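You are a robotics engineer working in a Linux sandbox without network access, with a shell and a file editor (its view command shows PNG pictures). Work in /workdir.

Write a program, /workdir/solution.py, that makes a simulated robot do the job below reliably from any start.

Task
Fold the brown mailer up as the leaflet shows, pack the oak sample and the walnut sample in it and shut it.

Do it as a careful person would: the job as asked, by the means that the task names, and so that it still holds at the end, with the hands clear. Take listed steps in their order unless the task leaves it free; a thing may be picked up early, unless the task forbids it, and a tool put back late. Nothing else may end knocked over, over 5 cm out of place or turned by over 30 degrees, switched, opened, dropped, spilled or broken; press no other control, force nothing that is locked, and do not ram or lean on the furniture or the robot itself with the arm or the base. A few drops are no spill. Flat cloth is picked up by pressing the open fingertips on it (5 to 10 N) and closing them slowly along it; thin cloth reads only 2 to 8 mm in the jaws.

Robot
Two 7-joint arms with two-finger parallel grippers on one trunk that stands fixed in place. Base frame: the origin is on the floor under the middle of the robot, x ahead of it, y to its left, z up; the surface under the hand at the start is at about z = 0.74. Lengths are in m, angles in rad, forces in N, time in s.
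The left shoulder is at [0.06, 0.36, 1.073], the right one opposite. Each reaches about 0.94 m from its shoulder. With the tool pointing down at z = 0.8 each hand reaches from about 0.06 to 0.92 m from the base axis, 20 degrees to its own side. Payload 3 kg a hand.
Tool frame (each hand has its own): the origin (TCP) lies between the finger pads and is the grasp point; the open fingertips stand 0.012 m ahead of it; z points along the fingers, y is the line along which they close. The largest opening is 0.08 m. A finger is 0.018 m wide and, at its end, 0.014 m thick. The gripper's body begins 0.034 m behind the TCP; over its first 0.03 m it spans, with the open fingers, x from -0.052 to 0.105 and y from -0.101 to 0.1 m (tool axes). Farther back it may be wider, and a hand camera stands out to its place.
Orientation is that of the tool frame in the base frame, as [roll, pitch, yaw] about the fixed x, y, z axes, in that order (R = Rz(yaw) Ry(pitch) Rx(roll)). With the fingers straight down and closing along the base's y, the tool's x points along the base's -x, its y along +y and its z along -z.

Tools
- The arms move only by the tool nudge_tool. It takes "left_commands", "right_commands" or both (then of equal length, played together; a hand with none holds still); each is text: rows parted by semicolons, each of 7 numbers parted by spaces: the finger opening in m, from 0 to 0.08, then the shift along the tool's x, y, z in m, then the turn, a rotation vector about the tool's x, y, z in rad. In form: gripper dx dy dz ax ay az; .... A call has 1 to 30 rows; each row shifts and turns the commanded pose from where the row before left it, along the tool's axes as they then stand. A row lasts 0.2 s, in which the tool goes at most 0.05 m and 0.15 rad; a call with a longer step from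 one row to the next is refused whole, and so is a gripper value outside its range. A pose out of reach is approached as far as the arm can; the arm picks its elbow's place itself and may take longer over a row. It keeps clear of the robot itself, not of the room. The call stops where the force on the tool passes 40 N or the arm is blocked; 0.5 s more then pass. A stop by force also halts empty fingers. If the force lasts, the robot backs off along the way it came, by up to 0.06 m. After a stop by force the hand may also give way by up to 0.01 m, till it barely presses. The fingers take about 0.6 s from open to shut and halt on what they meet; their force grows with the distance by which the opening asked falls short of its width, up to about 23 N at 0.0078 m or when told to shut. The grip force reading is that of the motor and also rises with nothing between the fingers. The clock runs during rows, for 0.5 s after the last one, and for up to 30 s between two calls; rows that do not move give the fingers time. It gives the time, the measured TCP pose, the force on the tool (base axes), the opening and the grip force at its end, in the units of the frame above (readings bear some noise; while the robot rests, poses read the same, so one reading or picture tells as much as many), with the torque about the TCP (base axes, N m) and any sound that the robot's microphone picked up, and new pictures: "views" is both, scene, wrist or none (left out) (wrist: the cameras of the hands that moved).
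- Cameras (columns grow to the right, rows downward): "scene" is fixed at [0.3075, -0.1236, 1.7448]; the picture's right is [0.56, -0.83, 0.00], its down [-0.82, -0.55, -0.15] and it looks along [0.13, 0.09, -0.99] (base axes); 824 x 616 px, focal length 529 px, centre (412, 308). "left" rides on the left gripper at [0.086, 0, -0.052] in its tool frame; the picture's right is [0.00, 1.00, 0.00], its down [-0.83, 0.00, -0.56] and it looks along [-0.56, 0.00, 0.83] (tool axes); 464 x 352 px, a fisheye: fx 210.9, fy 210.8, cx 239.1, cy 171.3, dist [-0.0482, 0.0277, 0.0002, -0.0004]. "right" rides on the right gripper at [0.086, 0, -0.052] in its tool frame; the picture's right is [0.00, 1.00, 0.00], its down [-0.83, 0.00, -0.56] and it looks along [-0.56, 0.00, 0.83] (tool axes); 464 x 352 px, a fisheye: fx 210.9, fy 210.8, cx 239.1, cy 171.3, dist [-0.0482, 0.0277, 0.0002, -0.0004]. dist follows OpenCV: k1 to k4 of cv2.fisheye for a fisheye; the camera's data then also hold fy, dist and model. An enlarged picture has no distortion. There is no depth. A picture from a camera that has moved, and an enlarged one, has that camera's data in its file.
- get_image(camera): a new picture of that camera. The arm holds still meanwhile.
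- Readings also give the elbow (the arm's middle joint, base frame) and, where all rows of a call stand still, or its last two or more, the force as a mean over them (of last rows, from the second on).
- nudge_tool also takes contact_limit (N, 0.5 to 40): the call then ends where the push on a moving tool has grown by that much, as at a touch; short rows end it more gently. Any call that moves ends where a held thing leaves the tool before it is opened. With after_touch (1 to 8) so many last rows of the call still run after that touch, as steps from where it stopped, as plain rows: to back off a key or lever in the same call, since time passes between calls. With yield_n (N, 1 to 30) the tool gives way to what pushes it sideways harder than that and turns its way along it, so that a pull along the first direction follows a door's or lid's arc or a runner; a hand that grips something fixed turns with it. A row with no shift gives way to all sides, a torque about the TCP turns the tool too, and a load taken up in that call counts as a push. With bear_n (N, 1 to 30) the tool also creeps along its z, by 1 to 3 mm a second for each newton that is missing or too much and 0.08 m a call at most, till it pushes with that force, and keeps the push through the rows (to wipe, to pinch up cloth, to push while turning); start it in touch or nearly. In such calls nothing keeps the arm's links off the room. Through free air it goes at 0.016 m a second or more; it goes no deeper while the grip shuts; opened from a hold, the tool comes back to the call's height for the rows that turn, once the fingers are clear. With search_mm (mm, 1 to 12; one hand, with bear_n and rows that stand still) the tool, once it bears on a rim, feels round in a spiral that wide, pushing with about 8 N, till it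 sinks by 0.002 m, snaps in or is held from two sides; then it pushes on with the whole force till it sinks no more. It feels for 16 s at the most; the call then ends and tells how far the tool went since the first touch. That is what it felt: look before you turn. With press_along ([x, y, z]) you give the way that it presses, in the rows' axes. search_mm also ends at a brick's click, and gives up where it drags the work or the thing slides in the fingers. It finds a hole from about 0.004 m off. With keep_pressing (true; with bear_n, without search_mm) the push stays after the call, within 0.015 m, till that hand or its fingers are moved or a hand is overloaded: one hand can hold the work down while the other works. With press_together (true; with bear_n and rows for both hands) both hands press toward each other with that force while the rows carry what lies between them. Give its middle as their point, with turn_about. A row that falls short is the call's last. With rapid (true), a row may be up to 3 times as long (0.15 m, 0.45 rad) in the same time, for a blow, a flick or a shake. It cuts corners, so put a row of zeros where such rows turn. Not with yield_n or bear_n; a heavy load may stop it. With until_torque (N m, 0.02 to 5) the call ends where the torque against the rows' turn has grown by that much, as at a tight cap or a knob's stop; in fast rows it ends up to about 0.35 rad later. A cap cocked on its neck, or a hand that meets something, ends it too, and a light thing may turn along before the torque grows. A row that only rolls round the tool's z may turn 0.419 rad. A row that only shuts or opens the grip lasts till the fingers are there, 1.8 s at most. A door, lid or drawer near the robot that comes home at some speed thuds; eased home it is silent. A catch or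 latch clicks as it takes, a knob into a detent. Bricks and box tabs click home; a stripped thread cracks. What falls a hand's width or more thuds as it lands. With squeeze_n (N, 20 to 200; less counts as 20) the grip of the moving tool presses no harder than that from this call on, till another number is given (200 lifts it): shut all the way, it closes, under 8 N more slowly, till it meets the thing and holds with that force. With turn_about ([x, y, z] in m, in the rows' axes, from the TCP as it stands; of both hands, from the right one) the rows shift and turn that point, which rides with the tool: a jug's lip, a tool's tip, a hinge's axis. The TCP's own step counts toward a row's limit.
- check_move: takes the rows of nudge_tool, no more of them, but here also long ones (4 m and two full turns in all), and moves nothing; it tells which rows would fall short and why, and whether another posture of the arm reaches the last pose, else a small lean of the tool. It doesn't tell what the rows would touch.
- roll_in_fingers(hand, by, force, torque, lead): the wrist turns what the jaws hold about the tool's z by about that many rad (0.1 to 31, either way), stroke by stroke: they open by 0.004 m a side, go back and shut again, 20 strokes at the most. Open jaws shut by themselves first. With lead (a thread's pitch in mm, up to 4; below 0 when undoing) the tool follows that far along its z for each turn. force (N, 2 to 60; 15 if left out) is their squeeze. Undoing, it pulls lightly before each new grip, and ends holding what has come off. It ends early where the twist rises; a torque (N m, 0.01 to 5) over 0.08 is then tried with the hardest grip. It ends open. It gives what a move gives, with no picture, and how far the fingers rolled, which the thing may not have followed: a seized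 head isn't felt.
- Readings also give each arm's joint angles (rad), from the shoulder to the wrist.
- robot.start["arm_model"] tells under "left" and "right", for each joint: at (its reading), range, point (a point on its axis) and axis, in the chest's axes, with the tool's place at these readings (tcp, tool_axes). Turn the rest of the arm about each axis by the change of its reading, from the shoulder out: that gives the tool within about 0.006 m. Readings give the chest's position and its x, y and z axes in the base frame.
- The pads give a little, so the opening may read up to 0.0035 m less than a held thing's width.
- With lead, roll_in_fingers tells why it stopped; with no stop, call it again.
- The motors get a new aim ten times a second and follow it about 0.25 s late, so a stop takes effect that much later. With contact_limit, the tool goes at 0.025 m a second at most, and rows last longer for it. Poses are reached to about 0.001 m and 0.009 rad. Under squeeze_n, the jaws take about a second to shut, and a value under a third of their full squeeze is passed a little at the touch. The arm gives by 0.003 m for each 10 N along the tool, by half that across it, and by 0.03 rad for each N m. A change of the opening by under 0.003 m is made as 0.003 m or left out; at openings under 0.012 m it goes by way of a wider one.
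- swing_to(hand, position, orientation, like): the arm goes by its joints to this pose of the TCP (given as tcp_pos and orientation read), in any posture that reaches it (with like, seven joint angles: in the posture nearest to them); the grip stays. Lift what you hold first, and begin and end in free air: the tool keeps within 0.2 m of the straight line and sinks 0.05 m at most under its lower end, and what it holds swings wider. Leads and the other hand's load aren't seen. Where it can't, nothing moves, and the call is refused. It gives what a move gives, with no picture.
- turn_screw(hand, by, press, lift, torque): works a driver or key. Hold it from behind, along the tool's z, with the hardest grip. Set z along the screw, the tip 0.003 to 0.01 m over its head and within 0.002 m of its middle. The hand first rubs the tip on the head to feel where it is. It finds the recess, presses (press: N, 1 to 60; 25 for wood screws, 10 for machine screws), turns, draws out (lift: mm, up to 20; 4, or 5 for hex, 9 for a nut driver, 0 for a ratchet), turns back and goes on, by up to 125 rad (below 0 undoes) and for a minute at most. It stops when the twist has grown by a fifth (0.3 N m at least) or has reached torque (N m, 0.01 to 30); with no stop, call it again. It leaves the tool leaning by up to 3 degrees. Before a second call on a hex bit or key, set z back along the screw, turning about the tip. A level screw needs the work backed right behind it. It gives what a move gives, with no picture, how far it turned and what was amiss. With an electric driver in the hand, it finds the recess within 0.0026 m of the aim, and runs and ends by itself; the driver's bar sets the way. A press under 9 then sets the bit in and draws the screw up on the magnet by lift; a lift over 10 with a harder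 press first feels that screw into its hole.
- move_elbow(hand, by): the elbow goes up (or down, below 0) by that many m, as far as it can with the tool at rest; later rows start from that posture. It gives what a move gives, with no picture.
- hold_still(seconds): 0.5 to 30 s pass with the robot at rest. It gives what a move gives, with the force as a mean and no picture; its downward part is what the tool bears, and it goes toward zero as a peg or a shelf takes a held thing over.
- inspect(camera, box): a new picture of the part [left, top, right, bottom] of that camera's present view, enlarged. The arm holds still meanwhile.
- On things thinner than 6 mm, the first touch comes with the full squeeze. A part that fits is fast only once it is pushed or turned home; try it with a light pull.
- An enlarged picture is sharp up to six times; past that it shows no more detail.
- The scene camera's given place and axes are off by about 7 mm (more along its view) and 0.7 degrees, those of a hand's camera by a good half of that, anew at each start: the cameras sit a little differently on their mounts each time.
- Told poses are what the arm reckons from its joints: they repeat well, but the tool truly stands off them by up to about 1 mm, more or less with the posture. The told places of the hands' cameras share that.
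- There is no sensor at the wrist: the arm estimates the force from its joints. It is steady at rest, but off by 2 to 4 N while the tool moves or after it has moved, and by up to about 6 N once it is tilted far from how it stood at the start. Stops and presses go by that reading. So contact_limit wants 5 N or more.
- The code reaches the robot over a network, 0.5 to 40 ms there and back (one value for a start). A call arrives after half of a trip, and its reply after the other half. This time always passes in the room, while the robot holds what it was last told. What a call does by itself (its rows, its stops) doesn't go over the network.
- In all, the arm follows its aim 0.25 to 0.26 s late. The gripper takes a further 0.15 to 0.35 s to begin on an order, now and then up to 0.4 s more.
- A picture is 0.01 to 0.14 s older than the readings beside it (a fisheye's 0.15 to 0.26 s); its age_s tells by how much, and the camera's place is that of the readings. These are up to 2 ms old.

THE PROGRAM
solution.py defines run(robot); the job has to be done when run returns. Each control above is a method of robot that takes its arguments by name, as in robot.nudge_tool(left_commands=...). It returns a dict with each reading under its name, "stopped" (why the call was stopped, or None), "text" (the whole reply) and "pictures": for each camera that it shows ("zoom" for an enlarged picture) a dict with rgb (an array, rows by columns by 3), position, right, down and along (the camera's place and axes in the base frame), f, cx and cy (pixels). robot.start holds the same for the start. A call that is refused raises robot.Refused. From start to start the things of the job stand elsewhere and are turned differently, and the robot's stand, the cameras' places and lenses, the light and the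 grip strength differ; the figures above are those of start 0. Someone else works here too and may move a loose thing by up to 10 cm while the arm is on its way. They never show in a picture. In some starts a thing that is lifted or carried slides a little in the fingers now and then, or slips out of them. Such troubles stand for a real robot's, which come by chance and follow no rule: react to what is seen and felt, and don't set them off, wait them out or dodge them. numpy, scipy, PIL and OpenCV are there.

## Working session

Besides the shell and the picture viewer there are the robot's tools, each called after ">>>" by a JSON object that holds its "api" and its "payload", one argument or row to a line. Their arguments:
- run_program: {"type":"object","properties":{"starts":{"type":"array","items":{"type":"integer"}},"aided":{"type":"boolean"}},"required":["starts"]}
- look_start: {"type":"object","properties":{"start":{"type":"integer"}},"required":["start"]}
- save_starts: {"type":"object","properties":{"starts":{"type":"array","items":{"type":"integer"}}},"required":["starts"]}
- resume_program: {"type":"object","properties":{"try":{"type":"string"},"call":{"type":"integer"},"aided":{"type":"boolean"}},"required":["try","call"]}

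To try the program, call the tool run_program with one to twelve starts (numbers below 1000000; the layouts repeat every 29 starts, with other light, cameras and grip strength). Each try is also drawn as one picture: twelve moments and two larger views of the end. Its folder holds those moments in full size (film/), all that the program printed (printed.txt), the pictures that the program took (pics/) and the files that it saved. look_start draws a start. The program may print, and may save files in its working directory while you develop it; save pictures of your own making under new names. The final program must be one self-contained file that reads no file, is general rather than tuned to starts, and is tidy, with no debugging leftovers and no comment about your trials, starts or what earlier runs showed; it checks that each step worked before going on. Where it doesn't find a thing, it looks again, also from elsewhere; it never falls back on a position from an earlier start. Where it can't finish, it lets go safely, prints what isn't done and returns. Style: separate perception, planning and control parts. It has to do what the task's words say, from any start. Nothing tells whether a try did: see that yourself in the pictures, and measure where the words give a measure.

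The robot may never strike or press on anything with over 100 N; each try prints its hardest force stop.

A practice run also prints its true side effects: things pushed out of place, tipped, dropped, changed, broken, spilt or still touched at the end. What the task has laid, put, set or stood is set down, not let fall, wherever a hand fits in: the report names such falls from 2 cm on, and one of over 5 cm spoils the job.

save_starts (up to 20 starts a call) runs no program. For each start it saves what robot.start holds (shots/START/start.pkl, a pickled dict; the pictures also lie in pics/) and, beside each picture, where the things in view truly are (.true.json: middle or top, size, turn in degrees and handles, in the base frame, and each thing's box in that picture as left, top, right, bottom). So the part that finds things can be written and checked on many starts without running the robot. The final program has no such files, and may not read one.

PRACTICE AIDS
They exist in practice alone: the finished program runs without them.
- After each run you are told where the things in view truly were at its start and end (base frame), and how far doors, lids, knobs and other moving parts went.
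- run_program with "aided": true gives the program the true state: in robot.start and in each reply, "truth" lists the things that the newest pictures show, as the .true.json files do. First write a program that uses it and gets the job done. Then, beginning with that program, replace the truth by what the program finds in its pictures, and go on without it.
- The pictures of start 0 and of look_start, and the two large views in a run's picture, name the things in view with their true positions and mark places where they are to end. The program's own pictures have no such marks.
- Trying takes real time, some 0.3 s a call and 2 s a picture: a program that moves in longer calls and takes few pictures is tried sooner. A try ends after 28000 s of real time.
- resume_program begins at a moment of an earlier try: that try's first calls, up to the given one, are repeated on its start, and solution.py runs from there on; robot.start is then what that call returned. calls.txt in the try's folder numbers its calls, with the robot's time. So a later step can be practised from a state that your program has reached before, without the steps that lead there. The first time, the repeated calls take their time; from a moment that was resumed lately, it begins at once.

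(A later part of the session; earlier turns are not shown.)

```bash
cd /workdir; cat src/p0*.py src/p1*.py | head -c 29000
```

```text
"""Fold a one-piece mailer, pack two wood samples in it and shut it.

Lengths are in mm and angles in degrees, except in what is said to the robot.
The mailer's frame has its origin on the bench under the middle of the base panel;
u points to the right, v toward the lid and z up.
"""
from functools import partial
from typing import NamedTuple

import cv2
import numpy as np
from scipy.spatial.transform import Rotation

HANDS = ("left", "right")
X, Y, Z = np.eye(3)
TIP = 12                                    # the fingertips stand so far ahead of the TCP
FINGER_X, FINGER_Y = 9, 14                  # half a fingertip's width, and its thickness


class Trouble(Exception):
    """A step did not work."""


# ======================================================================================
# Geometry
# ======================================================================================

def vec(*values):
    return np.array(values, float)


def unit(v):
    return v / np.maximum(np.linalg.norm(v, axis=-1, keepdims=True), 1e-9)


def dot(a, b):
    return (a * b).sum(-1)


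def sin(angle):
    return np.sin(np.radians(angle))


def cos(angle):
    return np.cos(np.radians(angle))


def wrap(angle, period=360):
    return (angle + period / 2) % period - period / 2


def heading(azimuth):
    return vec(cos(azimuth), sin(azimuth), 0)


def rotation(axis, angle):
    x, y, z = axis
    cross = np.array([[0, -z, y], [z, 0, -x], [-y, x, 0]])
    return np.eye(3) + sin(angle) * cross + (1 - cos(angle)) * cross @ cross


def turn_between(a, b):
    """The rotation vector (rad, in a's axes) that takes the axes a to the axes b."""
    return Rotation.from_matrix(a.T @ b).as_rotvec()


def span(first, last, step):
    """Even steps of at most the given size, both ends included."""
    return np.linspace(first, last, int(np.ceil(abs(last - first) / step)) + 1)


def lattice(*axes):
    return np.stack(np.meshgrid(*axes, indexing="ij"), -1).astype(float)


class Way(NamedTuple):
    """A hand's pose: the point between the fingertips, the tool's axes and the jaws' gap."""
    tip: np.ndarray
    axes: np.ndarray
    gap: float

    def shifted(self, u=0, v=0, z=0):
        return self._replace(tip=self.tip + (u, v, z))

    def up(self, z):
        return self.shifted(z=z)

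    def back(self, distance):
        return self._replace(tip=self.tip - distance * self.axes[:, 2])

    def grip(self, gap):
        return self._replace(gap=gap)

    def on_side(self, side):
        """The pose itself for side 1, its mirror image about u = 0 for side -1."""
        mirror = vec(side, 1, 1)
        return Way(self.tip * mirror, mirror[:, None] * self.axes * (1, side, 1), self.gap)


def hand_pose(reading, hand):
    axes = Rotation.from_euler("xyz", reading[hand + "_orientation"]).as_matrix()
    tip = np.array(reading[hand + "_tcp_pos"]) * 1000 + TIP * axes[:, 2]
    return Way(tip, axes, float(np.clip(reading[hand + "_gripper_width"] * 1000, 0, 80)))


class Frame(NamedTuple):
    """An upright frame, given in the robot's base frame."""
    origin: np.ndarray
    yaw: float

    @property
    def axes(self):
        return rotation(Z, self.yaw)

    def point(self, local):
        return self.origin + np.asarray(local, float) @ self.axes.T

    def local(self, point):
        return (point - self.origin) @ self.axes

    def out(self, way):
        return Way(self.point(way.tip), self.axes @ way.axes, way.gap)

    def into(self, way):
        return Way(self.local(way.tip), self.axes.T @ way.axes, way.gap)

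    def distance(self, other):
        return np.linalg.norm(self.origin[:2] - other.origin[:2])


# ======================================================================================
# Models of the mailer and the samples
# ======================================================================================

class Panel(NamedTuple):
    """A convex slab as it lies in the flat, with the crease that joins it to its parent."""
    outline: list
    parent: str = None
    pivot: tuple = None
    axis: np.ndarray = None


class Shape:
    """Slabs of one thickness, with points along their rims and on their faces."""

    def __init__(self, panels, thickness, spacing):
        self.panels, self.names, self.thickness = panels, list(panels), thickness
        sides = max(len(panel.outline) for panel in panels.values())
        planes, rim, face = [], [], []
        for index, panel in enumerate(panels.values()):
            corners = np.array([(u, v, thickness / 2) for u, v in panel.outline], float)
            edges = np.roll(corners, -1, 0) - corners
            normals = unit(np.cross(edges, Z))
            normals *= np.sign(dot(normals, corners - corners.mean(0)))[:, None]
            bounds = np.c_[normals, dot(normals, corners)]
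            planes.append([*np.resize(bounds, (sides, 4)), (0, 0, 1, thickness), (0, 0, -1, 0)])
            for corner, edge, normal in zip(corners, edges, normals):
                count = max(1, round(np.linalg.norm(edge) / spacing))
                rim += [(index, *corner + edge * (i + .5) / count, *normal) for i in range(count)]
            low, high = corners.min(0) + 4, corners.max(0) - 4
            grid = lattice(*(span(low[i], high[i], 2 * spacing) for i in (0, 1)), [thickness / 2])
            face += [(index, *p) for p in grid.reshape(-1, 3) if (normals @ p - bounds[:, 3]).max() < -2]
        rim, face = np.array(rim), np.array(face)
        self.planes = np.array(planes)
        self.rim_panel, self.rim, self.rim_normal = rim[:, 0].astype(int), rim[:, 1:4], rim[:, 4:]
        self.face_panel, self.face = face[:, 0].astype(int), face[:, 1:]

    def carried_by(self, hinge):
        """Which panels turn with this hinge."""
        carried = {}
        for name, panel in self.panels.items():
            carried[name] = name == hinge or carried.get(panel.parent, False)
        return np.array(list(carried.values()))


class Thing:
    """A shape at a place, with its creases at given angles (0 where none is given)."""

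    def __init__(self, shape, frame, angles=()):
        self.shape, self.frame, self.angles = shape, frame, dict(angles)
        axes, origins = {None: frame.axes}, {None: frame.origin}
        for name, panel in shape.panels.items():
            axes[name], origins[name] = axes[panel.parent], origins[panel.parent]
            if self.angles.get(name):
                turn, pivot = rotation(panel.axis, self.angles[name]), vec(*panel.pivot, shape.thickness / 2)
                origins[name] = origins[name] + axes[name] @ (pivot - turn @ pivot)
                axes[name] = axes[name] @ turn
        self.axes = np.array([axes[name] for name in shape.names])
        self.origins = np.array([origins[name] for name in shape.names])

    def at(self, frame):
        return Thing(self.shape, frame, self.angles)

    def folded(self, angles):
        return Thing(self.shape, self.frame, {**self.angles, **angles})

    def angle(self, hinge):
        return self.angles.get(hinge, 0)

    def turned(self, panels, vectors):
        return np.einsum("nij,nj->ni", self.axes[panels], vectors)

    def placed(self, panels, points):
        return self.turned(panels, points) + self.origins[panels]

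    def rim(self):
        return self.placed(self.shape.rim_panel, self.shape.rim)

    def face(self):
        return self.placed(self.shape.face_panel, self.shape.face)

    def hinge(self, name):
        """A point on the crease and its direction."""
        index, panel = self.shape.names.index(name), self.shape.panels[name]
        pivot = vec(*panel.pivot, self.shape.thickness / 2)
        return self.axes[index] @ pivot + self.origins[index], self.axes[index] @ panel.axis

    def first_hit(self, eye, points):
        """Where each line of sight first meets the thing: 1 at its point, infinity if nowhere."""
        normals = np.einsum("kij,kmj->kmi", self.axes, self.shape.planes[..., :3])
        height = self.shape.planes[..., 3] + dot(normals, (self.origins - eye)[:, None])
        rate = np.einsum("kmi,ni->nkm", normals, points - eye, optimize=True) + 1e-9
        crossing = height / rate
        enter = np.where(rate < 0, crossing, 0).max(-1)
        leave = np.where(rate > 0, crossing, np.inf).min(-1)
        return np.where(enter < leave, enter, np.inf).min(-1)


def rectangle(us, vs):
    return [(us[0], vs[0]), (us[1], vs[0]), (us[1], vs[1]), (us[0], vs[1])]


def mailer_panels():
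    def flipped(outline, u, v=1):
        return [(a * u, b * v) for a, b in outline]

    ear = [(89.8, 114.5), (116.3, 112.7), (141.6, 98.3), (141.6, 63), (138, 58.7), (89.8, 58.5)]
    wing = [(82, 119), (89.7, 120.7), (96, 123), (106.8, 130.6), (116, 140), (133, 165.4), (133, 201.3), (82, 220)]
    tuck = [(77, 227.1), (77, 257), (75.6, 267), (71, 274), (63.5, 279), (55, 281)]
    inner = [(161.1, 53.2), (161.1, -53.2), (218.8, -50.3), (218.8, 50.3)]
    tab = [(218.8, 17.5), (222, 20.5), (222, 38), (218.8, 41)]
    panels = {
        "base": Panel(rectangle((-93.3, 93.3), (-56.5, 56.5))),
        "front wall": Panel(rectangle((-89.7, 89.7), (-116.8, -56.5)), "base", (0, -56.5), -X),
        "back wall": Panel(rectangle((-89.7, 89.7), (56.5, 117.5)), "base", (0, 56.5), X),
        "lid": Panel(rectangle((-82.4, 82.4), (117.5, 227.1)), "back wall", (0, 117.5), X),
        "tuck flap": Panel(tuck + flipped(tuck, -1)[::-1], "lid", (0, 227.1), X),
    }
    for side, word in ((-1, "left"), (1, "right")):
        for name, outline, parent, crease in (
                ("front ear", flipped(ear, 1, -1), "front wall", 89.8),
                ("back ear", ear, "back wall", 89.8),
                ("wing", wing, "lid", 82),
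                ("outer wall", rectangle((93.3, 154.3), (-57.6, 57.6)), "base", 93.3),
                ("wall top", rectangle((154.3, 161.1), (-53.5, 53.5)), f"{word} outer wall", 154.3),
                ("inner wall", inner, f"{word} wall top", 161.1),
                ("back tab", tab, f"{word} inner wall", 218.8),
                ("front tab", flipped(tab, 1, -1), f"{word} inner wall", 218.8)):
            panels[f"{word} {name}"] = Panel(flipped(outline, side), parent, (crease * side, 0), -Y * side)
    return panels


CARD = 3
MAILER = Shape(mailer_panels(), CARD, 8)
SAMPLE = Shape({"block": Panel(rectangle((-47.5, 47.5), (-25, 25)))}, 17, 4)


# ======================================================================================
# Perception
# ======================================================================================

BENCH_HEIGHT = 740                                 # until the fingertips have felt it
CELL = 5
MAP_X, MAP_Y = np.arange(100, 1100, CELL), np.arange(-620, 720, CELL)
WARM_EDGE = .19                                    # half way from the bench's tint to the card's
CAMERA_PLACE = vec(86, 0, -52 - TIP)               # in the tool's axes, from the fingertips
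PAD_THICKNESS, PAD_END = 8.2, -3.1                 # of a finger's dark pad, as the camera sees it


def chroma(rgb):
    return np.log(rgb[..., ::2] / rgb[..., 1:2])


class Camera:
    """What is learnt about one hand camera: how it sees the bench, and how it sits on its mount.

    The shift and the tilt (a rotation vector, about the fingertips) are in the tool's axes.
    """

    def __init__(self):
        self.shift, self.tilt, self.tint = np.zeros(3), np.zeros(3), None

    def learn_tint(self, tints):
        """The bench's tint is the commonest greenish one."""
        counts, reds, blues = np.histogram2d(*tints.reshape(-1, 2).T, bins=60, range=((-.45, .15), (-.55, .05)))
        reds, blues = reds[:-1] + .005, blues[:-1] + .005
        greenish = reds[:, None] + blues < -.14
        i, j = np.unravel_index(cv2.GaussianBlur(counts * greenish, (0, 0), 2.5).argmax(), counts.shape)
        self.tint = vec(reds[i], blues[j])


class View:
    """One picture of a hand camera."""

    def __init__(self, picture, camera, hand):
        self.picture, self.camera, self.hand = picture, camera, hand
        self.image = cv2.GaussianBlur(np.asarray(picture["rgb"], np.float32), (0, 0), .6) + 4
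        if camera.tint is None:
            camera.learn_tint(chroma(self.image))

    @property
    def tilt(self):
        return Rotation.from_rotvec(self.hand.axes @ self.camera.tilt).as_matrix()

    @property
    def eye(self):
        return self.hand.tip + self.tilt @ self.hand.axes @ (CAMERA_PLACE + self.camera.shift)

    def behind_gripper(self, points):
        eye, sight = (self.eye - self.hand.tip) @ self.hand.axes, (points - self.eye) @ self.hand.axes
        crossing = eye + sight * (eye[0] - FINGER_X) / np.maximum(-sight[..., :1], 1e-3)
        across, back, half = abs(crossing[..., 1]), -crossing[..., 2], self.hand.gap / 2
        finger = (back > -3) & (across > .8 * half - 3) & (across < half + FINGER_Y + 3 + np.clip(back - 13, 0, 14))
        return finger | (back > 40)

    def pixels(self, points):
        """The fisheye's columns and rows of these points; far outside for points out of its field."""
        p = self.picture
        rays = (points - self.eye) @ self.tilt @ np.c_[p["right"], p["down"], p["along"]]
        radius = np.hypot(rays[..., 0], rays[..., 1]) + 1e-9
        angle = np.arctan2(radius, rays[..., 2])
        bent = angle * np.polyval([*p["dist"][::-1], 1], angle ** 2)
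        pixels = rays[..., :2] * (bent / radius)[..., None] * (p["f"], p["fy"]) + (p["cx"], p["cy"])
        return np.where((angle < 1.04)[..., None], pixels, -100)

    def rgb(self, points):
        """The colour at each point; not a number outside the picture."""
        pixels = self.pixels(points).astype(np.float32)
        flat = pixels.reshape(len(pixels), -1, 2) if pixels.size else np.zeros((1, 1, 2), np.float32)
        found = cv2.remap(self.image, flat, None, cv2.INTER_LINEAR, borderValue=(np.nan,) * 3)
        return np.resize(found, (*pixels.shape[:-1], 3))

    def colours(self, points):
        """Warmth and paleness against the bench, and brightness."""
        rgb = self.rgb(points)
        return np.stack([*np.moveaxis(chroma(rgb) - self.camera.tint, -1, 0), np.log(rgb[..., 1])])

    def classes(self, points):
        """Where the bench is seen, and where card or wood."""
        warm, pale, _ = np.where(self.behind_gripper(points), np.nan, self.colours(points))
        return (warm > -.2) & (warm < .13) & (abs(pale) < .11), (warm > .24) & (pale < .1)


def learn_shift(views):
    """Find how one camera is shifted on its mount, from where it sees the edges of its own open jaws' pads."""
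    camera, half = views[0].camera, views[0].hand.gap / 2
    spots = np.array([(FINGER_X, side * (half + y), z) for side in (-1, 1) for y, z in ((PAD_THICKNESS, -10), (4, PAD_END))])
    outward = unit(np.cross([-Z, -Y, Z, -Y], spots - CAMERA_PLACE))
    outward *= np.sign(dot(outward, np.array([-Y, Z, Y, Z])))[:, None]
    offsets = np.arange(-8, 8.01, .1)
    lines = spots[:, None] + offsets[:, None] * outward[:, None]
    for _ in range(4):
        light = np.sqrt([view.rgb(view.hand.tip + lines @ view.hand.axes.T)[..., 1] for view in views])
        rise = light[..., 10:] - light[..., :-10]
        misses = np.median(offsets[5:-5][np.nan_to_num(rise).argmax(-1)], 0)
        camera.shift = camera.shift - np.linalg.lstsq(outward, misses, rcond=None)[0]
    if np.linalg.norm(camera.shift) > 15:
        camera.shift = np.zeros(3)
        raise Trouble("a camera does not see its jaws")


def map_points(z):
    return lattice(MAP_X, MAP_Y, [z])[:, :, 0]


def map_cells(points):
    cells = np.rint((points[..., :2] - (MAP_X[0], MAP_Y[0])) / CELL).astype(int)
    return cells[..., 0].clip(0, len(MAP_X) - 1), cells[..., 1].clip(0, len(MAP_Y) - 1)


def carve(views, z):
    """A map at the height z: -1 where some view sees the bench, else 1 where one sees card or wood."""
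    bench, brown = np.any([view.classes(map_points(z)) for view in views], 0)
    return np.where(bench, -1, brown).astype(np.float32)


def footprint(thing, margin=0):
    """The map cells under a thing."""
    mask = np.zeros((len(MAP_X), len(MAP_Y)), np.uint8)
    rim = np.stack(map_cells(thing.rim())[::-1], -1).astype(np.int32)
    for index in range(len(thing.shape.names)):
        cv2.fillConvexPoly(mask, cv2.convexHull(rim[thing.shape.rim_panel == index]), 1)
    return cv2.distanceTransform(1 - mask, cv2.DIST_L2, 5) * CELL <= margin


def search(thing, views, taken=(), yaws=range(0, 360, 5)):
    """Try the thing all over the bench, away from the taken things. Gives the best place and its score."""
    z = thing.frame.origin[2]
    middle = Frame(vec(MAP_X.mean(), MAP_Y.mean(), z), 0)
    model = thing.at(middle)
    body = middle.local(model.face())
    ring = middle.local(map_points(z)[footprint(model, 25) & ~footprint(model, 10)])
    body, ring = body[::1 + len(body) // 200], ring[::1 + len(ring) // 200]
    levels = np.rint(body[:, 2] / 15) * 15
    maps = {level: carve(views, z + level) for level in {0, *levels}}
    free = ~np.any([footprint(other, 15) for other in taken] + [np.zeros_like(maps[0], bool)], 0)
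    reach = int(np.linalg.norm(ring, axis=1).max() / CELL) + 2
    maps = {level: np.pad(found * free, reach) for level, found in maps.items()}
    probes = [(p, level, 1 / len(body)) for p, level in zip(body, levels)] + [(p, 0, -1 / len(ring)) for p in ring]
    best = (-np.inf,)
    for yaw in yaws:
        score, axes = np.zeros(free.shape, np.float32), rotation(Z, yaw)
        for point, level, weight in probes:
            i, j = np.rint((axes @ point)[:2] / CELL).astype(int) + reach
            score += weight * maps[level][i:i + free.shape[0], j:j + free.shape[1]]
        i, j = np.unravel_index(score.argmax(), score.shape)
        best = max(best, (score[i, j] / 2, MAP_X[i], MAP_Y[j], yaw))
    return thing.at(Frame(vec(best[1], best[2], z), best[3])), best[0]


def contour(thing, view, chosen=slice(None)):
    """The panels' rims as the camera sees them: panel, point, and a step outward of a pixel or more."""
    shape = thing.shape
    panels = shape.rim_panel[chosen]
    points, outward = thing.placed(panels, shape.rim[chosen]), thing.turned(panels, shape.rim_normal[chosen])
    sight, normal = points - view.eye, thing.axes[panels, :, 2]
    face = -normal * np.sign(dot(sight, outward) * dot(sight, normal))[:, None]
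    step = unit(np.cross(np.cross(normal, outward), sight))
    size = np.hypot(np.linalg.norm(sight, axis=1) / view.picture["f"], .7)
    step *= (np.sign(dot(step, outward + face)) * size)[:, None]
    return panels, points + face * shape.thickness / 2, step


def silhouette(thing, view):
    """The part of the contour that has nothing of the thing behind it or in front."""
    panels, points, step = contour(thing, view)
    for distance in (3, .6):
        clear = np.isinf(thing.first_hit(view.eye, points + distance * step))
        panels, points, step = panels[clear], points[clear], step[clear]
    return panels, points, step


def find_edges(view, points, step, reach):
    """How many steps outward card or wood ends and the bench begins; not a number where it does not."""
    offsets = np.arange(-reach - 3, reach + 3.1, .5)
    line = points[:, None] + offsets[:, None] * step[:, None]
    bench, brown = view.classes(line)
    warm = view.colours(line)[0] > WARM_EDGE
    places = np.where(warm[:, 5:-6] & ~warm[:, 6:-5] & brown[:, :-11] & bench[:, 11:], offsets[5:-6], np.inf)
    each = np.arange(len(points))
    nearest = places[each, abs(places).argmin(1)]
    found = np.isfinite(nearest)

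    offsets = np.where(found, nearest, 0)[:, None] + np.arange(-2, 3.6, .25)
    rgb = view.rgb(points[:, None] + offsets[..., None] * step[:, None])
    unlike_bench = np.linalg.norm(rgb - rgb[:, -1:], axis=-1)
    level = unlike_bench - unlike_bench.max(1, keepdims=True) / 2
    last = -2 - (level[:, -2::-1] > 0).argmax(1)
    share = level[each, last] / np.maximum(level[each, last] - level[each, last + 1], 1e-6)
    return np.where(found, offsets[each, last] + .25 * share, np.nan)


def fit(thing, views, hinges=(), calibrate=False, height_error=.01, reaches=(10, 6, 3, 2)):
    """Bring the thing's silhouette onto the edges in the views, by its place and the given hinges.

    With calibrate, the cameras' tilts are fitted too.
    """
    cameras = list({id(view.camera): view.camera for view in views}.values()) if calibrate else []
    spread = np.r_[15, 15, height_error, 8, [5] * len(hinges), [.005] * 3 * len(cameras)]
    change = np.r_[np.zeros(4 + len(hinges)), *(camera.tilt for camera in cameras)]
    start = thing
    for reach in reaches:
        rows, misses = [], []
        for view in views:
            panels, points, step = silhouette(thing, view)
            miss = find_edges(view, points, step, reach)
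            gain = step / dot(step, step)[:, None]
            columns = [gain, np.radians(np.cross(points - thing.frame.origin, gain)[:, 2])]
            for hinge in hinges:
                pivot, axis = thing.hinge(hinge)
                columns.append(np.radians(np.cross(points - pivot, gain) @ axis) * thing.shape.carried_by(hinge)[panels])
            for camera in cameras:
                columns.append(np.cross(gain, points - view.hand.tip) @ view.hand.axes * (camera is view.camera))
            rows.append(np.column_stack(columns)[np.isfinite(miss)])
            misses.append(miss[np.isfinite(miss)])
        rows, misses, delta = np.vstack(rows), np.concatenate(misses), np.zeros(len(change))
        for scale in (.5, .35, .25, .25):
            weights = 1 / (1 + ((misses - rows @ delta) / (scale * reach)) ** 2)
            normal = rows.T * weights @ rows + np.diag(spread ** -2.)
            delta = np.linalg.solve(normal, rows.T @ (weights * misses) - change / spread ** 2)
        change = change + delta
        frame = Frame(start.frame.origin + change[:3], start.frame.yaw + change[3])
        thing = start.at(frame).folded({h: start.angle(h) + a for h, a in zip(hinges, change[4:])})
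        for camera, tilt in zip(cameras, change[4 + len(hinges):].reshape(-1, 3)):
            camera.tilt = tilt
    return thing


def support(thing, views):
    """The share of the visible silhouette that lies on an edge between brown and bench."""
    hits = tests = 0
    for view in views:
        _, points, step = silhouette(thing, view)
        inside, outside = (view.classes(points + distance * step) for distance in (-4, 4))
        found = np.isfinite(find_edges(view, points, step, 2))
        hits += found.sum()
        tests += (found | (np.any(inside, 0) & np.any(outside, 0))).sum()
    return hits / (tests + 10)
```

```bash
cd /workdir; cat src/p2*.py src/p3*.py
```

```text
def evidence(thing, view, panels):
    """How well these panels agree with the view: their rims should show as edges, their faces not as bench."""
    shape = thing.shape
    _, points, step = contour(thing, view, panels[shape.rim_panel])
    seen = (thing.first_hit(view.eye, points + step) > .97) & ~view.behind_gripper(points)
    warm, _, light = view.colours(points[seen, None] + np.arange(-3, 2.1)[:, None] * step[seen, None])
    contrast = np.hypot(2 * (warm[:, 2:] - warm[:, :-2]), light[:, 2:] - light[:, :-2]) @ np.array([.1, .3, .4, .2])
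    on_bench = view.classes(thing.face()[panels[shape.face_panel]])[0]
    return np.nansum(np.minimum(contrast / .2, 1) - .45) - 1.5 * on_bench.sum()


def read_hinge(thing, views, hinge, angles):
    """The thing with this hinge at the one of the angles that agrees best with the views."""
    panels = thing.shape.carried_by(hinge)
    return max((thing.folded({hinge: angle}) for angle in angles),
               key=lambda guess: sum(evidence(guess, view, panels) for view in views))


def follow(thing, views, **options):
    """The thing as it is seen near its known place and shape; None if it is not there."""
    walls = () if thing.angle("right inner wall") > 60 else ("front wall", "back wall")
    loose = [hinge for hinge in (*walls, "lid", "tuck flap") if thing.angle(hinge)]
    if thing.angle("back wall") > 30:
        hinge = "back wall" if walls else "lid"
        thing = read_hinge(thing, views, hinge, thing.angle(hinge) + span(-12, 12, 2))
    found = fit(thing, views, loose, **options)
    return found if support(found, views) > .58 else None


def find(thing, views, taken=(), **options):
    """The thing as it is seen anywhere but on the taken things; None if it is nowhere."""
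    taken = list(taken)
    for _ in range(4):
        guess, score = search(thing, views, taken, **options)
        found = follow(guess, views) if score > .35 else None
        if found or score <= .35:
            return found
        taken.append(guess)
    return None


class Scene:
    """What is known of the mailer and of the samples that still lie on the bench."""

    def __init__(self, robot):
        self.robot = robot
        self.cameras = {hand: Camera() for hand in HANDS}
        self.mailer = Thing(MAILER, Frame(BENCH_HEIGHT * Z, 0))
        self.samples = []

    @property
    def height(self):
        return self.mailer.frame.origin[2]

    def set_height(self, z):
        frame = self.mailer.frame
        self.mailer = self.mailer.at(Frame(vec(*frame.origin[:2], z), frame.yaw))

    def look(self, hands=HANDS):
        reading = self.robot.hold_still(seconds=.5)
        return [View(self.robot.get_image(camera=hand)["pictures"][hand], self.cameras[hand], hand_pose(reading, hand))
                for hand in hands]

    def follow_mailer(self, views, **options):
        found = follow(self.mailer, views, **options)
        self.mailer = found or self.mailer
        return bool(found)

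    def find_mailer(self, views):
        found = follow(self.mailer, views) or find(self.mailer, views)
        self.mailer = found or self.mailer
        return bool(found)

    def find_samples(self, views, count):
        self.samples, model = [], Thing(SAMPLE, Frame(self.height * Z, 0))
        for _ in range(count):
            found = find(model, views, [self.mailer, *self.samples], yaws=range(0, 180, 10))
            if not found:
                return False
            self.samples.append(found)
        return True

    def expect(self, angles):
        self.mailer = self.mailer.folded(angles)

    def read(self, views, hinge, most=110):
        self.mailer = read_hinge(self.mailer, views, hinge, np.arange(0, most, 2))
        return self.mailer.angle(hinge)


# ======================================================================================
# Planning: the hands' poses for each fold, in the mailer's frame, for a worker on the right
# ======================================================================================

MID = CARD / 2
LID_HINGE = vec(0, 57.5, 62.5)
LID, TUCK = 109.6, 53.9                     # their lengths


def ramp(x, xs, ys):
    return float(np.interp(x, xs, ys))


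def leaning(angle, toward, camera):
    """The axes of a hand that leans toward one azimuth, with its camera on the side of another."""
    upright = np.c_[heading(camera), heading(camera - 90), -Z]
    return rotation(heading(toward + 90), angle) @ upright


def by_corner(point, axes, x=0, y=0, gap=0):
    """The pose that puts the spot (x, y) of the fingertips' end on the point."""
    return Way(point - axes[:, 0] * x - axes[:, 1] * y, axes, gap)


def by_back(point, axes, direction, gap=0):
    """The end of the finger's back that looks along the direction is on the point."""
    return by_corner(point, axes, 0, (FINGER_Y + gap / 2) * np.sign(axes[:, 1] @ direction), gap)


def by_lead(point, axes, direction, gap=0):
    """The fingertip corner that stands out farthest along the direction is on the point."""
    x, y, _ = np.sign(direction @ axes)
    return by_corner(point, axes, FINGER_X * x, (FINGER_Y + gap / 2) * y, gap)


def standing(u, v, axes, gap):
    """The fingertips stand on the flat card."""
    return Way(vec(u, v, by_lead(CARD * Z, axes, -Z, gap).tip[2]), axes, gap)


def chain(hinge, outward, lengths, angles):
    """The end of a row of panels, the last one's direction and the normal of its inner face."""
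    slopes = np.cumsum(angles)
    end = hinge + sum(length * (outward * cos(slope) + Z * sin(slope)) for length, slope in zip(lengths, slopes))
    return end, outward * cos(slopes[-1]) + Z * sin(slopes[-1]), Z * cos(slopes[-1]) - outward * sin(slopes[-1])


def past_edge(axes, along, turned):
    """The way in which a fingertip overlaps an edge: along the finger at first, then down the panel's face."""
    share = ramp(turned, (0, 15), (0, 1))
    return (1 - share) * axes[:, 2] - share * along


def lip(hinge, outward, length, angle, preload, lean):
    """A finger's back presses on a free edge and lifts it by friction."""
    end, along, normal = chain(hinge, outward, [length], [angle])
    axes = leaning(lean, -90 * outward[1], 0)
    return by_back(end + MID * normal - preload * along + CARD * axes[:, 2], axes, -outward)


def side_hold(u, v=0, gap=70):
    """The open fingers pin a flat panel on the left."""
    return standing(-u, v, leaning(20, 180, 180), gap)


def wall_grip(u, z, angle, lean, gap):
    """The jaws stand round the front wall."""
    along = vec(0, -cos(angle), sin(angle))
    return Way(vec(u, -56.5, MID) + (z - MID) * along, rotation(X, 90 - angle) @ leaning(lean, 0, 0), gap)


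def nook_pose(corner, camera, clearance):
    """The shut fingertips stand just over the bench, in an inner corner of the flat blank's outline."""
    outward = vec(*np.sign(corner), 0)
    return by_lead(vec(*corner, .7) + clearance * outward, leaning(0, 0, camera), -outward)


def lookout(x, y):
    """A pose in the base frame from which the hand's camera sees the bench."""
    return Way(vec(x, y, 1080), leaning(20, 0, 180), 80)


LOOKOUTS = [(lookout(450, 300), lookout(450, -130)), (lookout(400, 420), lookout(400, -330)),
            (lookout(600, 220), lookout(600, -200))]
CALIBRATION_POSES = [Way(vec(190, -40, 300), leaning(0, 0, -90), 80), Way(vec(190, 0, 190), leaning(15, 180, -30), 80),
                     Way(vec(150, 50, 100), leaning(0, 0, 30), 80)]
BASE_HOLD = standing(-25, 15, leaning(42, 90, -90), 0)
FRONT_HINGE = vec(42, -56.5, MID)


def front_lip(angle, preload):
    return lip(FRONT_HINGE, -Y, 60.3, angle, preload, 10)


def front_push(angle, preload=5, overlap=0):
    """The finger gets under the front wall's edge and pushes it over."""
    axes = leaning(ramp(angle, (50, 100, 130, 145), (0, 33, 33, 26)), -90, 0)
    end, along, normal = chain(FRONT_HINGE, -Y, [60.3], [angle])
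    on_edge = end - preload * along + overlap * axes[:, 2]
    on_face = FRONT_HINGE + ramp(angle, (75, 130), (50, 48)) * along
    share = ramp(angle, (62, 75), (0, 1))
    return by_back((1 - share) * on_edge + share * on_face - MID * normal, axes, Y)


def tuck_lip(angle, preload):
    return lip(vec(25, 227.1, MID), Y, TUCK, angle, preload, 14)


def back_chain(u, angles, length=61 + LID + TUCK):
    """A point on the back wall, lid and tuck flap, so far along them."""
    lengths = np.clip(length - vec(0, 61, 61 + LID), 0, (61, LID, TUCK))
    return chain(vec(u, 56.5, MID), Y, lengths, angles)


def back_hook(angle, preload, overlap=11, gap=36):
    """The outer finger's pad lifts the tuck flap's edge, and the lid and back wall with it."""
    axes = leaning(10, 90, 0)
    end, _, normal = back_chain(0, (angle, ramp(angle, (0, 12, 25), (0, 13, 20)), ramp(angle, (0, 5, 15), (17, 26, 29))))
    return by_corner(end - MID * normal - preload * Y + overlap * axes[:, 2], axes, 0, -gap / 2, gap)


def back_pinch(angle, gap=0):
    """The jaws hold the tuck flap while the back wall stands at this angle."""
    lid, slope = ramp(angle, (24, 70), (20, 14)), ramp(angle, (24, 60, 110), (80, 90, 104))
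    end, along, _ = back_chain(0, (angle, lid, slope - angle - lid))
    return Way(end - 15 * along, leaning(90 - slope, 90, 0), gap)


def back_push(angle, preload=0):
    """The fingertips push from behind, ever nearer to the back wall's crease."""
    angles = angle, ramp(angle, (50, 110, 140, 160), (10, 14, 8, 0)), ramp(angle, (50, 110, 140), (3, 10, 0))
    lean = ramp(angle, (70, 140, 165), (28, 25, 12))
    if angle <= 90:
        end, along, normal = back_chain(15, angles)
        end = end - preload * Y + 20 * past_edge(leaning(lean, 90, -90), along, sum(angles) + lean - 85)
    else:
        end, _, normal = back_chain(15, angles, ramp(angle, (90, 130, 160), (204.5, 94.5, 56.5)))
    axes = rotation(Y, 12) @ leaning(lean, 90, -90)
    return by_corner(end - MID * normal, axes, FINGER_X, ramp(angle, (100, 130), (0, -FINGER_Y * np.sign(axes[2, 1]))))


def back_ear(angle):
    """One open finger turns the back ear in, while the hand turns with it."""
    gap, turn = 72, min(angle, 90)
    axes = rotation(Z, -turn) @ leaning(ramp(angle, (15, 60, 100, 146), (28, 16, 16, 21)), 0, 0)
    crease = vec(89.8, ramp(angle, (0, 90, 110, 146), (62, 58.5, 59, 62.5)), ramp(angle, (90, 146), (31, 36)))
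    touch = crease + ramp(angle, (90, 150), (32, 42)) * heading(-angle) + MID * heading(90 - angle)
    return Way(touch + FINGER_X * heading(-turn) - gap / 2 * heading(90 - turn), axes, gap)


def front_ear(angle):
    axes = rotation(X, ramp(angle, (0, 90, 140), (8, 0, -6))) @ leaning(17, 0, -90)
    radius, x = (ramp(angle, (0, 90), (42, 40)), -1) if angle <= 90 else (ramp(angle, (90, 146), (22, 32)), 1)
    touch = vec(89.8, -58.3, 29) + radius * heading(angle) + MID * heading(angle - 90)
    return by_corner(touch, axes, FINGER_X * x, FINGER_Y)


def lid_nudge(v):
    """The fingers stand behind the upright tuck flap."""
    return Way(vec(40, v, 205), leaning(0, 0, -90), 0)


def side_push(outer, roll, preload, overlap, lean, gap=0, v=-2):
    """A finger's back bears on the side wall's end; roll is the sum of the two creases over the outer wall."""
    end, along, normal = chain(vec(93.3, v, MID), X, (61, 6.8, 57.7), (outer, .6 * roll, .4 * roll))
    axes = leaning(lean, 180, -90)
    touch = end + ramp(outer + roll, (20, 60), (MID, -MID)) * normal - preload * along
    return by_back(touch + overlap * past_edge(axes, along, outer + roll - lean - 75), axes, -X, gap)


def side_lip(roll, preload):
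    return side_push(roll / 10, roll, preload, ramp(roll, (30, 50), (CARD, 6)), 12)


def side_lift(outer):
    return side_push(outer, ramp(outer, (0, 15, 70, 91), (22, 31, 34, 40)), 0, ramp(outer, (45, 70, 91), (12, 22, 19)),
                     ramp(outer, (0, 15, 35, 65, 85), (-15, -28, -28, -10, 0)),
                     ramp(outer, (40, 86), (0, 60)), ramp(outer, (30, 80), (-2, -9)))


def side_roll(roll):
    return side_push(91, roll, 0, ramp(roll, (40, 90), (18, 6)), 0, 60, -9)


def straddle(u, z, gap):
    """One finger is outside the side wall, the other within the box."""
    return Way(vec(u, -9, z), leaning(0, 0, -90), gap)


def lid_axes(angle):
    """The direction of the lid or tuck flap, by its angle from the upright, and its outer normal."""
    return vec(0, -sin(angle), cos(angle)), vec(0, cos(angle), sin(angle))


def wing_push(angle, clearance=0):
    """The front finger folds the wing while the rear one stays behind the lid."""
    along, normal = lid_axes(7)
    radius = ramp(angle, (110, 150), (41, 37))
    out = radius * cos(angle) + MID * sin(angle) + FINGER_X * sin(20)
    pad = radius * sin(angle) - MID * cos(angle) - ramp(angle, (72, 98), (FINGER_Y, 0)) - clearance
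    gap = max(pad + 2.5, 0)
    return Way(LID_HINGE + 58 * along + (82 + out) * X + (gap / 2 - pad) * normal, rotation(X, 7) @ leaning(70, 0, 180), gap)


BACK_STOP = by_lead(vec(-68, 58, 48), leaning(44, 150, 140), -Y, 80)


def on_tuck(lid, tuck, distance):
    """A point of the tuck flap's outer face, so far from its crease."""
    along, normal = lid_axes(lid + tuck)
    return LID_HINGE - 15 * X + LID * lid_axes(lid)[0] + distance * along + MID * normal


def tuck_press(lid, tuck):
    """The shut fingertips bear on the tuck flap's free edge, later on its face."""
    tip = on_tuck(lid, tuck, TUCK) if lid + tuck < 90 else on_tuck(lid, tuck, TUCK - FINGER_Y) - FINGER_Y * Y
    return Way(tip, leaning(0, 0, 0), 0)


def tuck_fork(lid, tuck, lean, gap):
    """The front fingertip rests on the tuck flap, the rear one stands behind the lid."""
    edge = FINGER_Y if lid + tuck - lean < 90 else 0
    return by_corner(on_tuck(lid, tuck, 30 + edge), leaning(lean, -90, 0), 0, gap / 2 + edge, gap)


def lid_press(lid, gap=66):
    """The rear fingertip rests on the lid."""
    return by_corner(on_tuck(lid, 0, -30), leaning(32, -90, 0), 0, -gap / 2, gap)


GRIP_OFFSET, GRIP_HEIGHT = 24, 6            # a sample is held so far from its middle and its underside


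def sample_grip(place, offset):
    """The jaws stand round a sample, toward its nearer end. Both are given in the base frame."""
    azimuth = wrap(place.yaw - 210, 180) + 210
    return Way(place.origin + offset * heading(azimuth) + GRIP_HEIGHT * Z, leaning(4, azimuth, azimuth), 68)


def sample_carry(u, v, z, gap=0):
    return Way(vec(u, v, z), leaning(4, -90, -90), gap)
```

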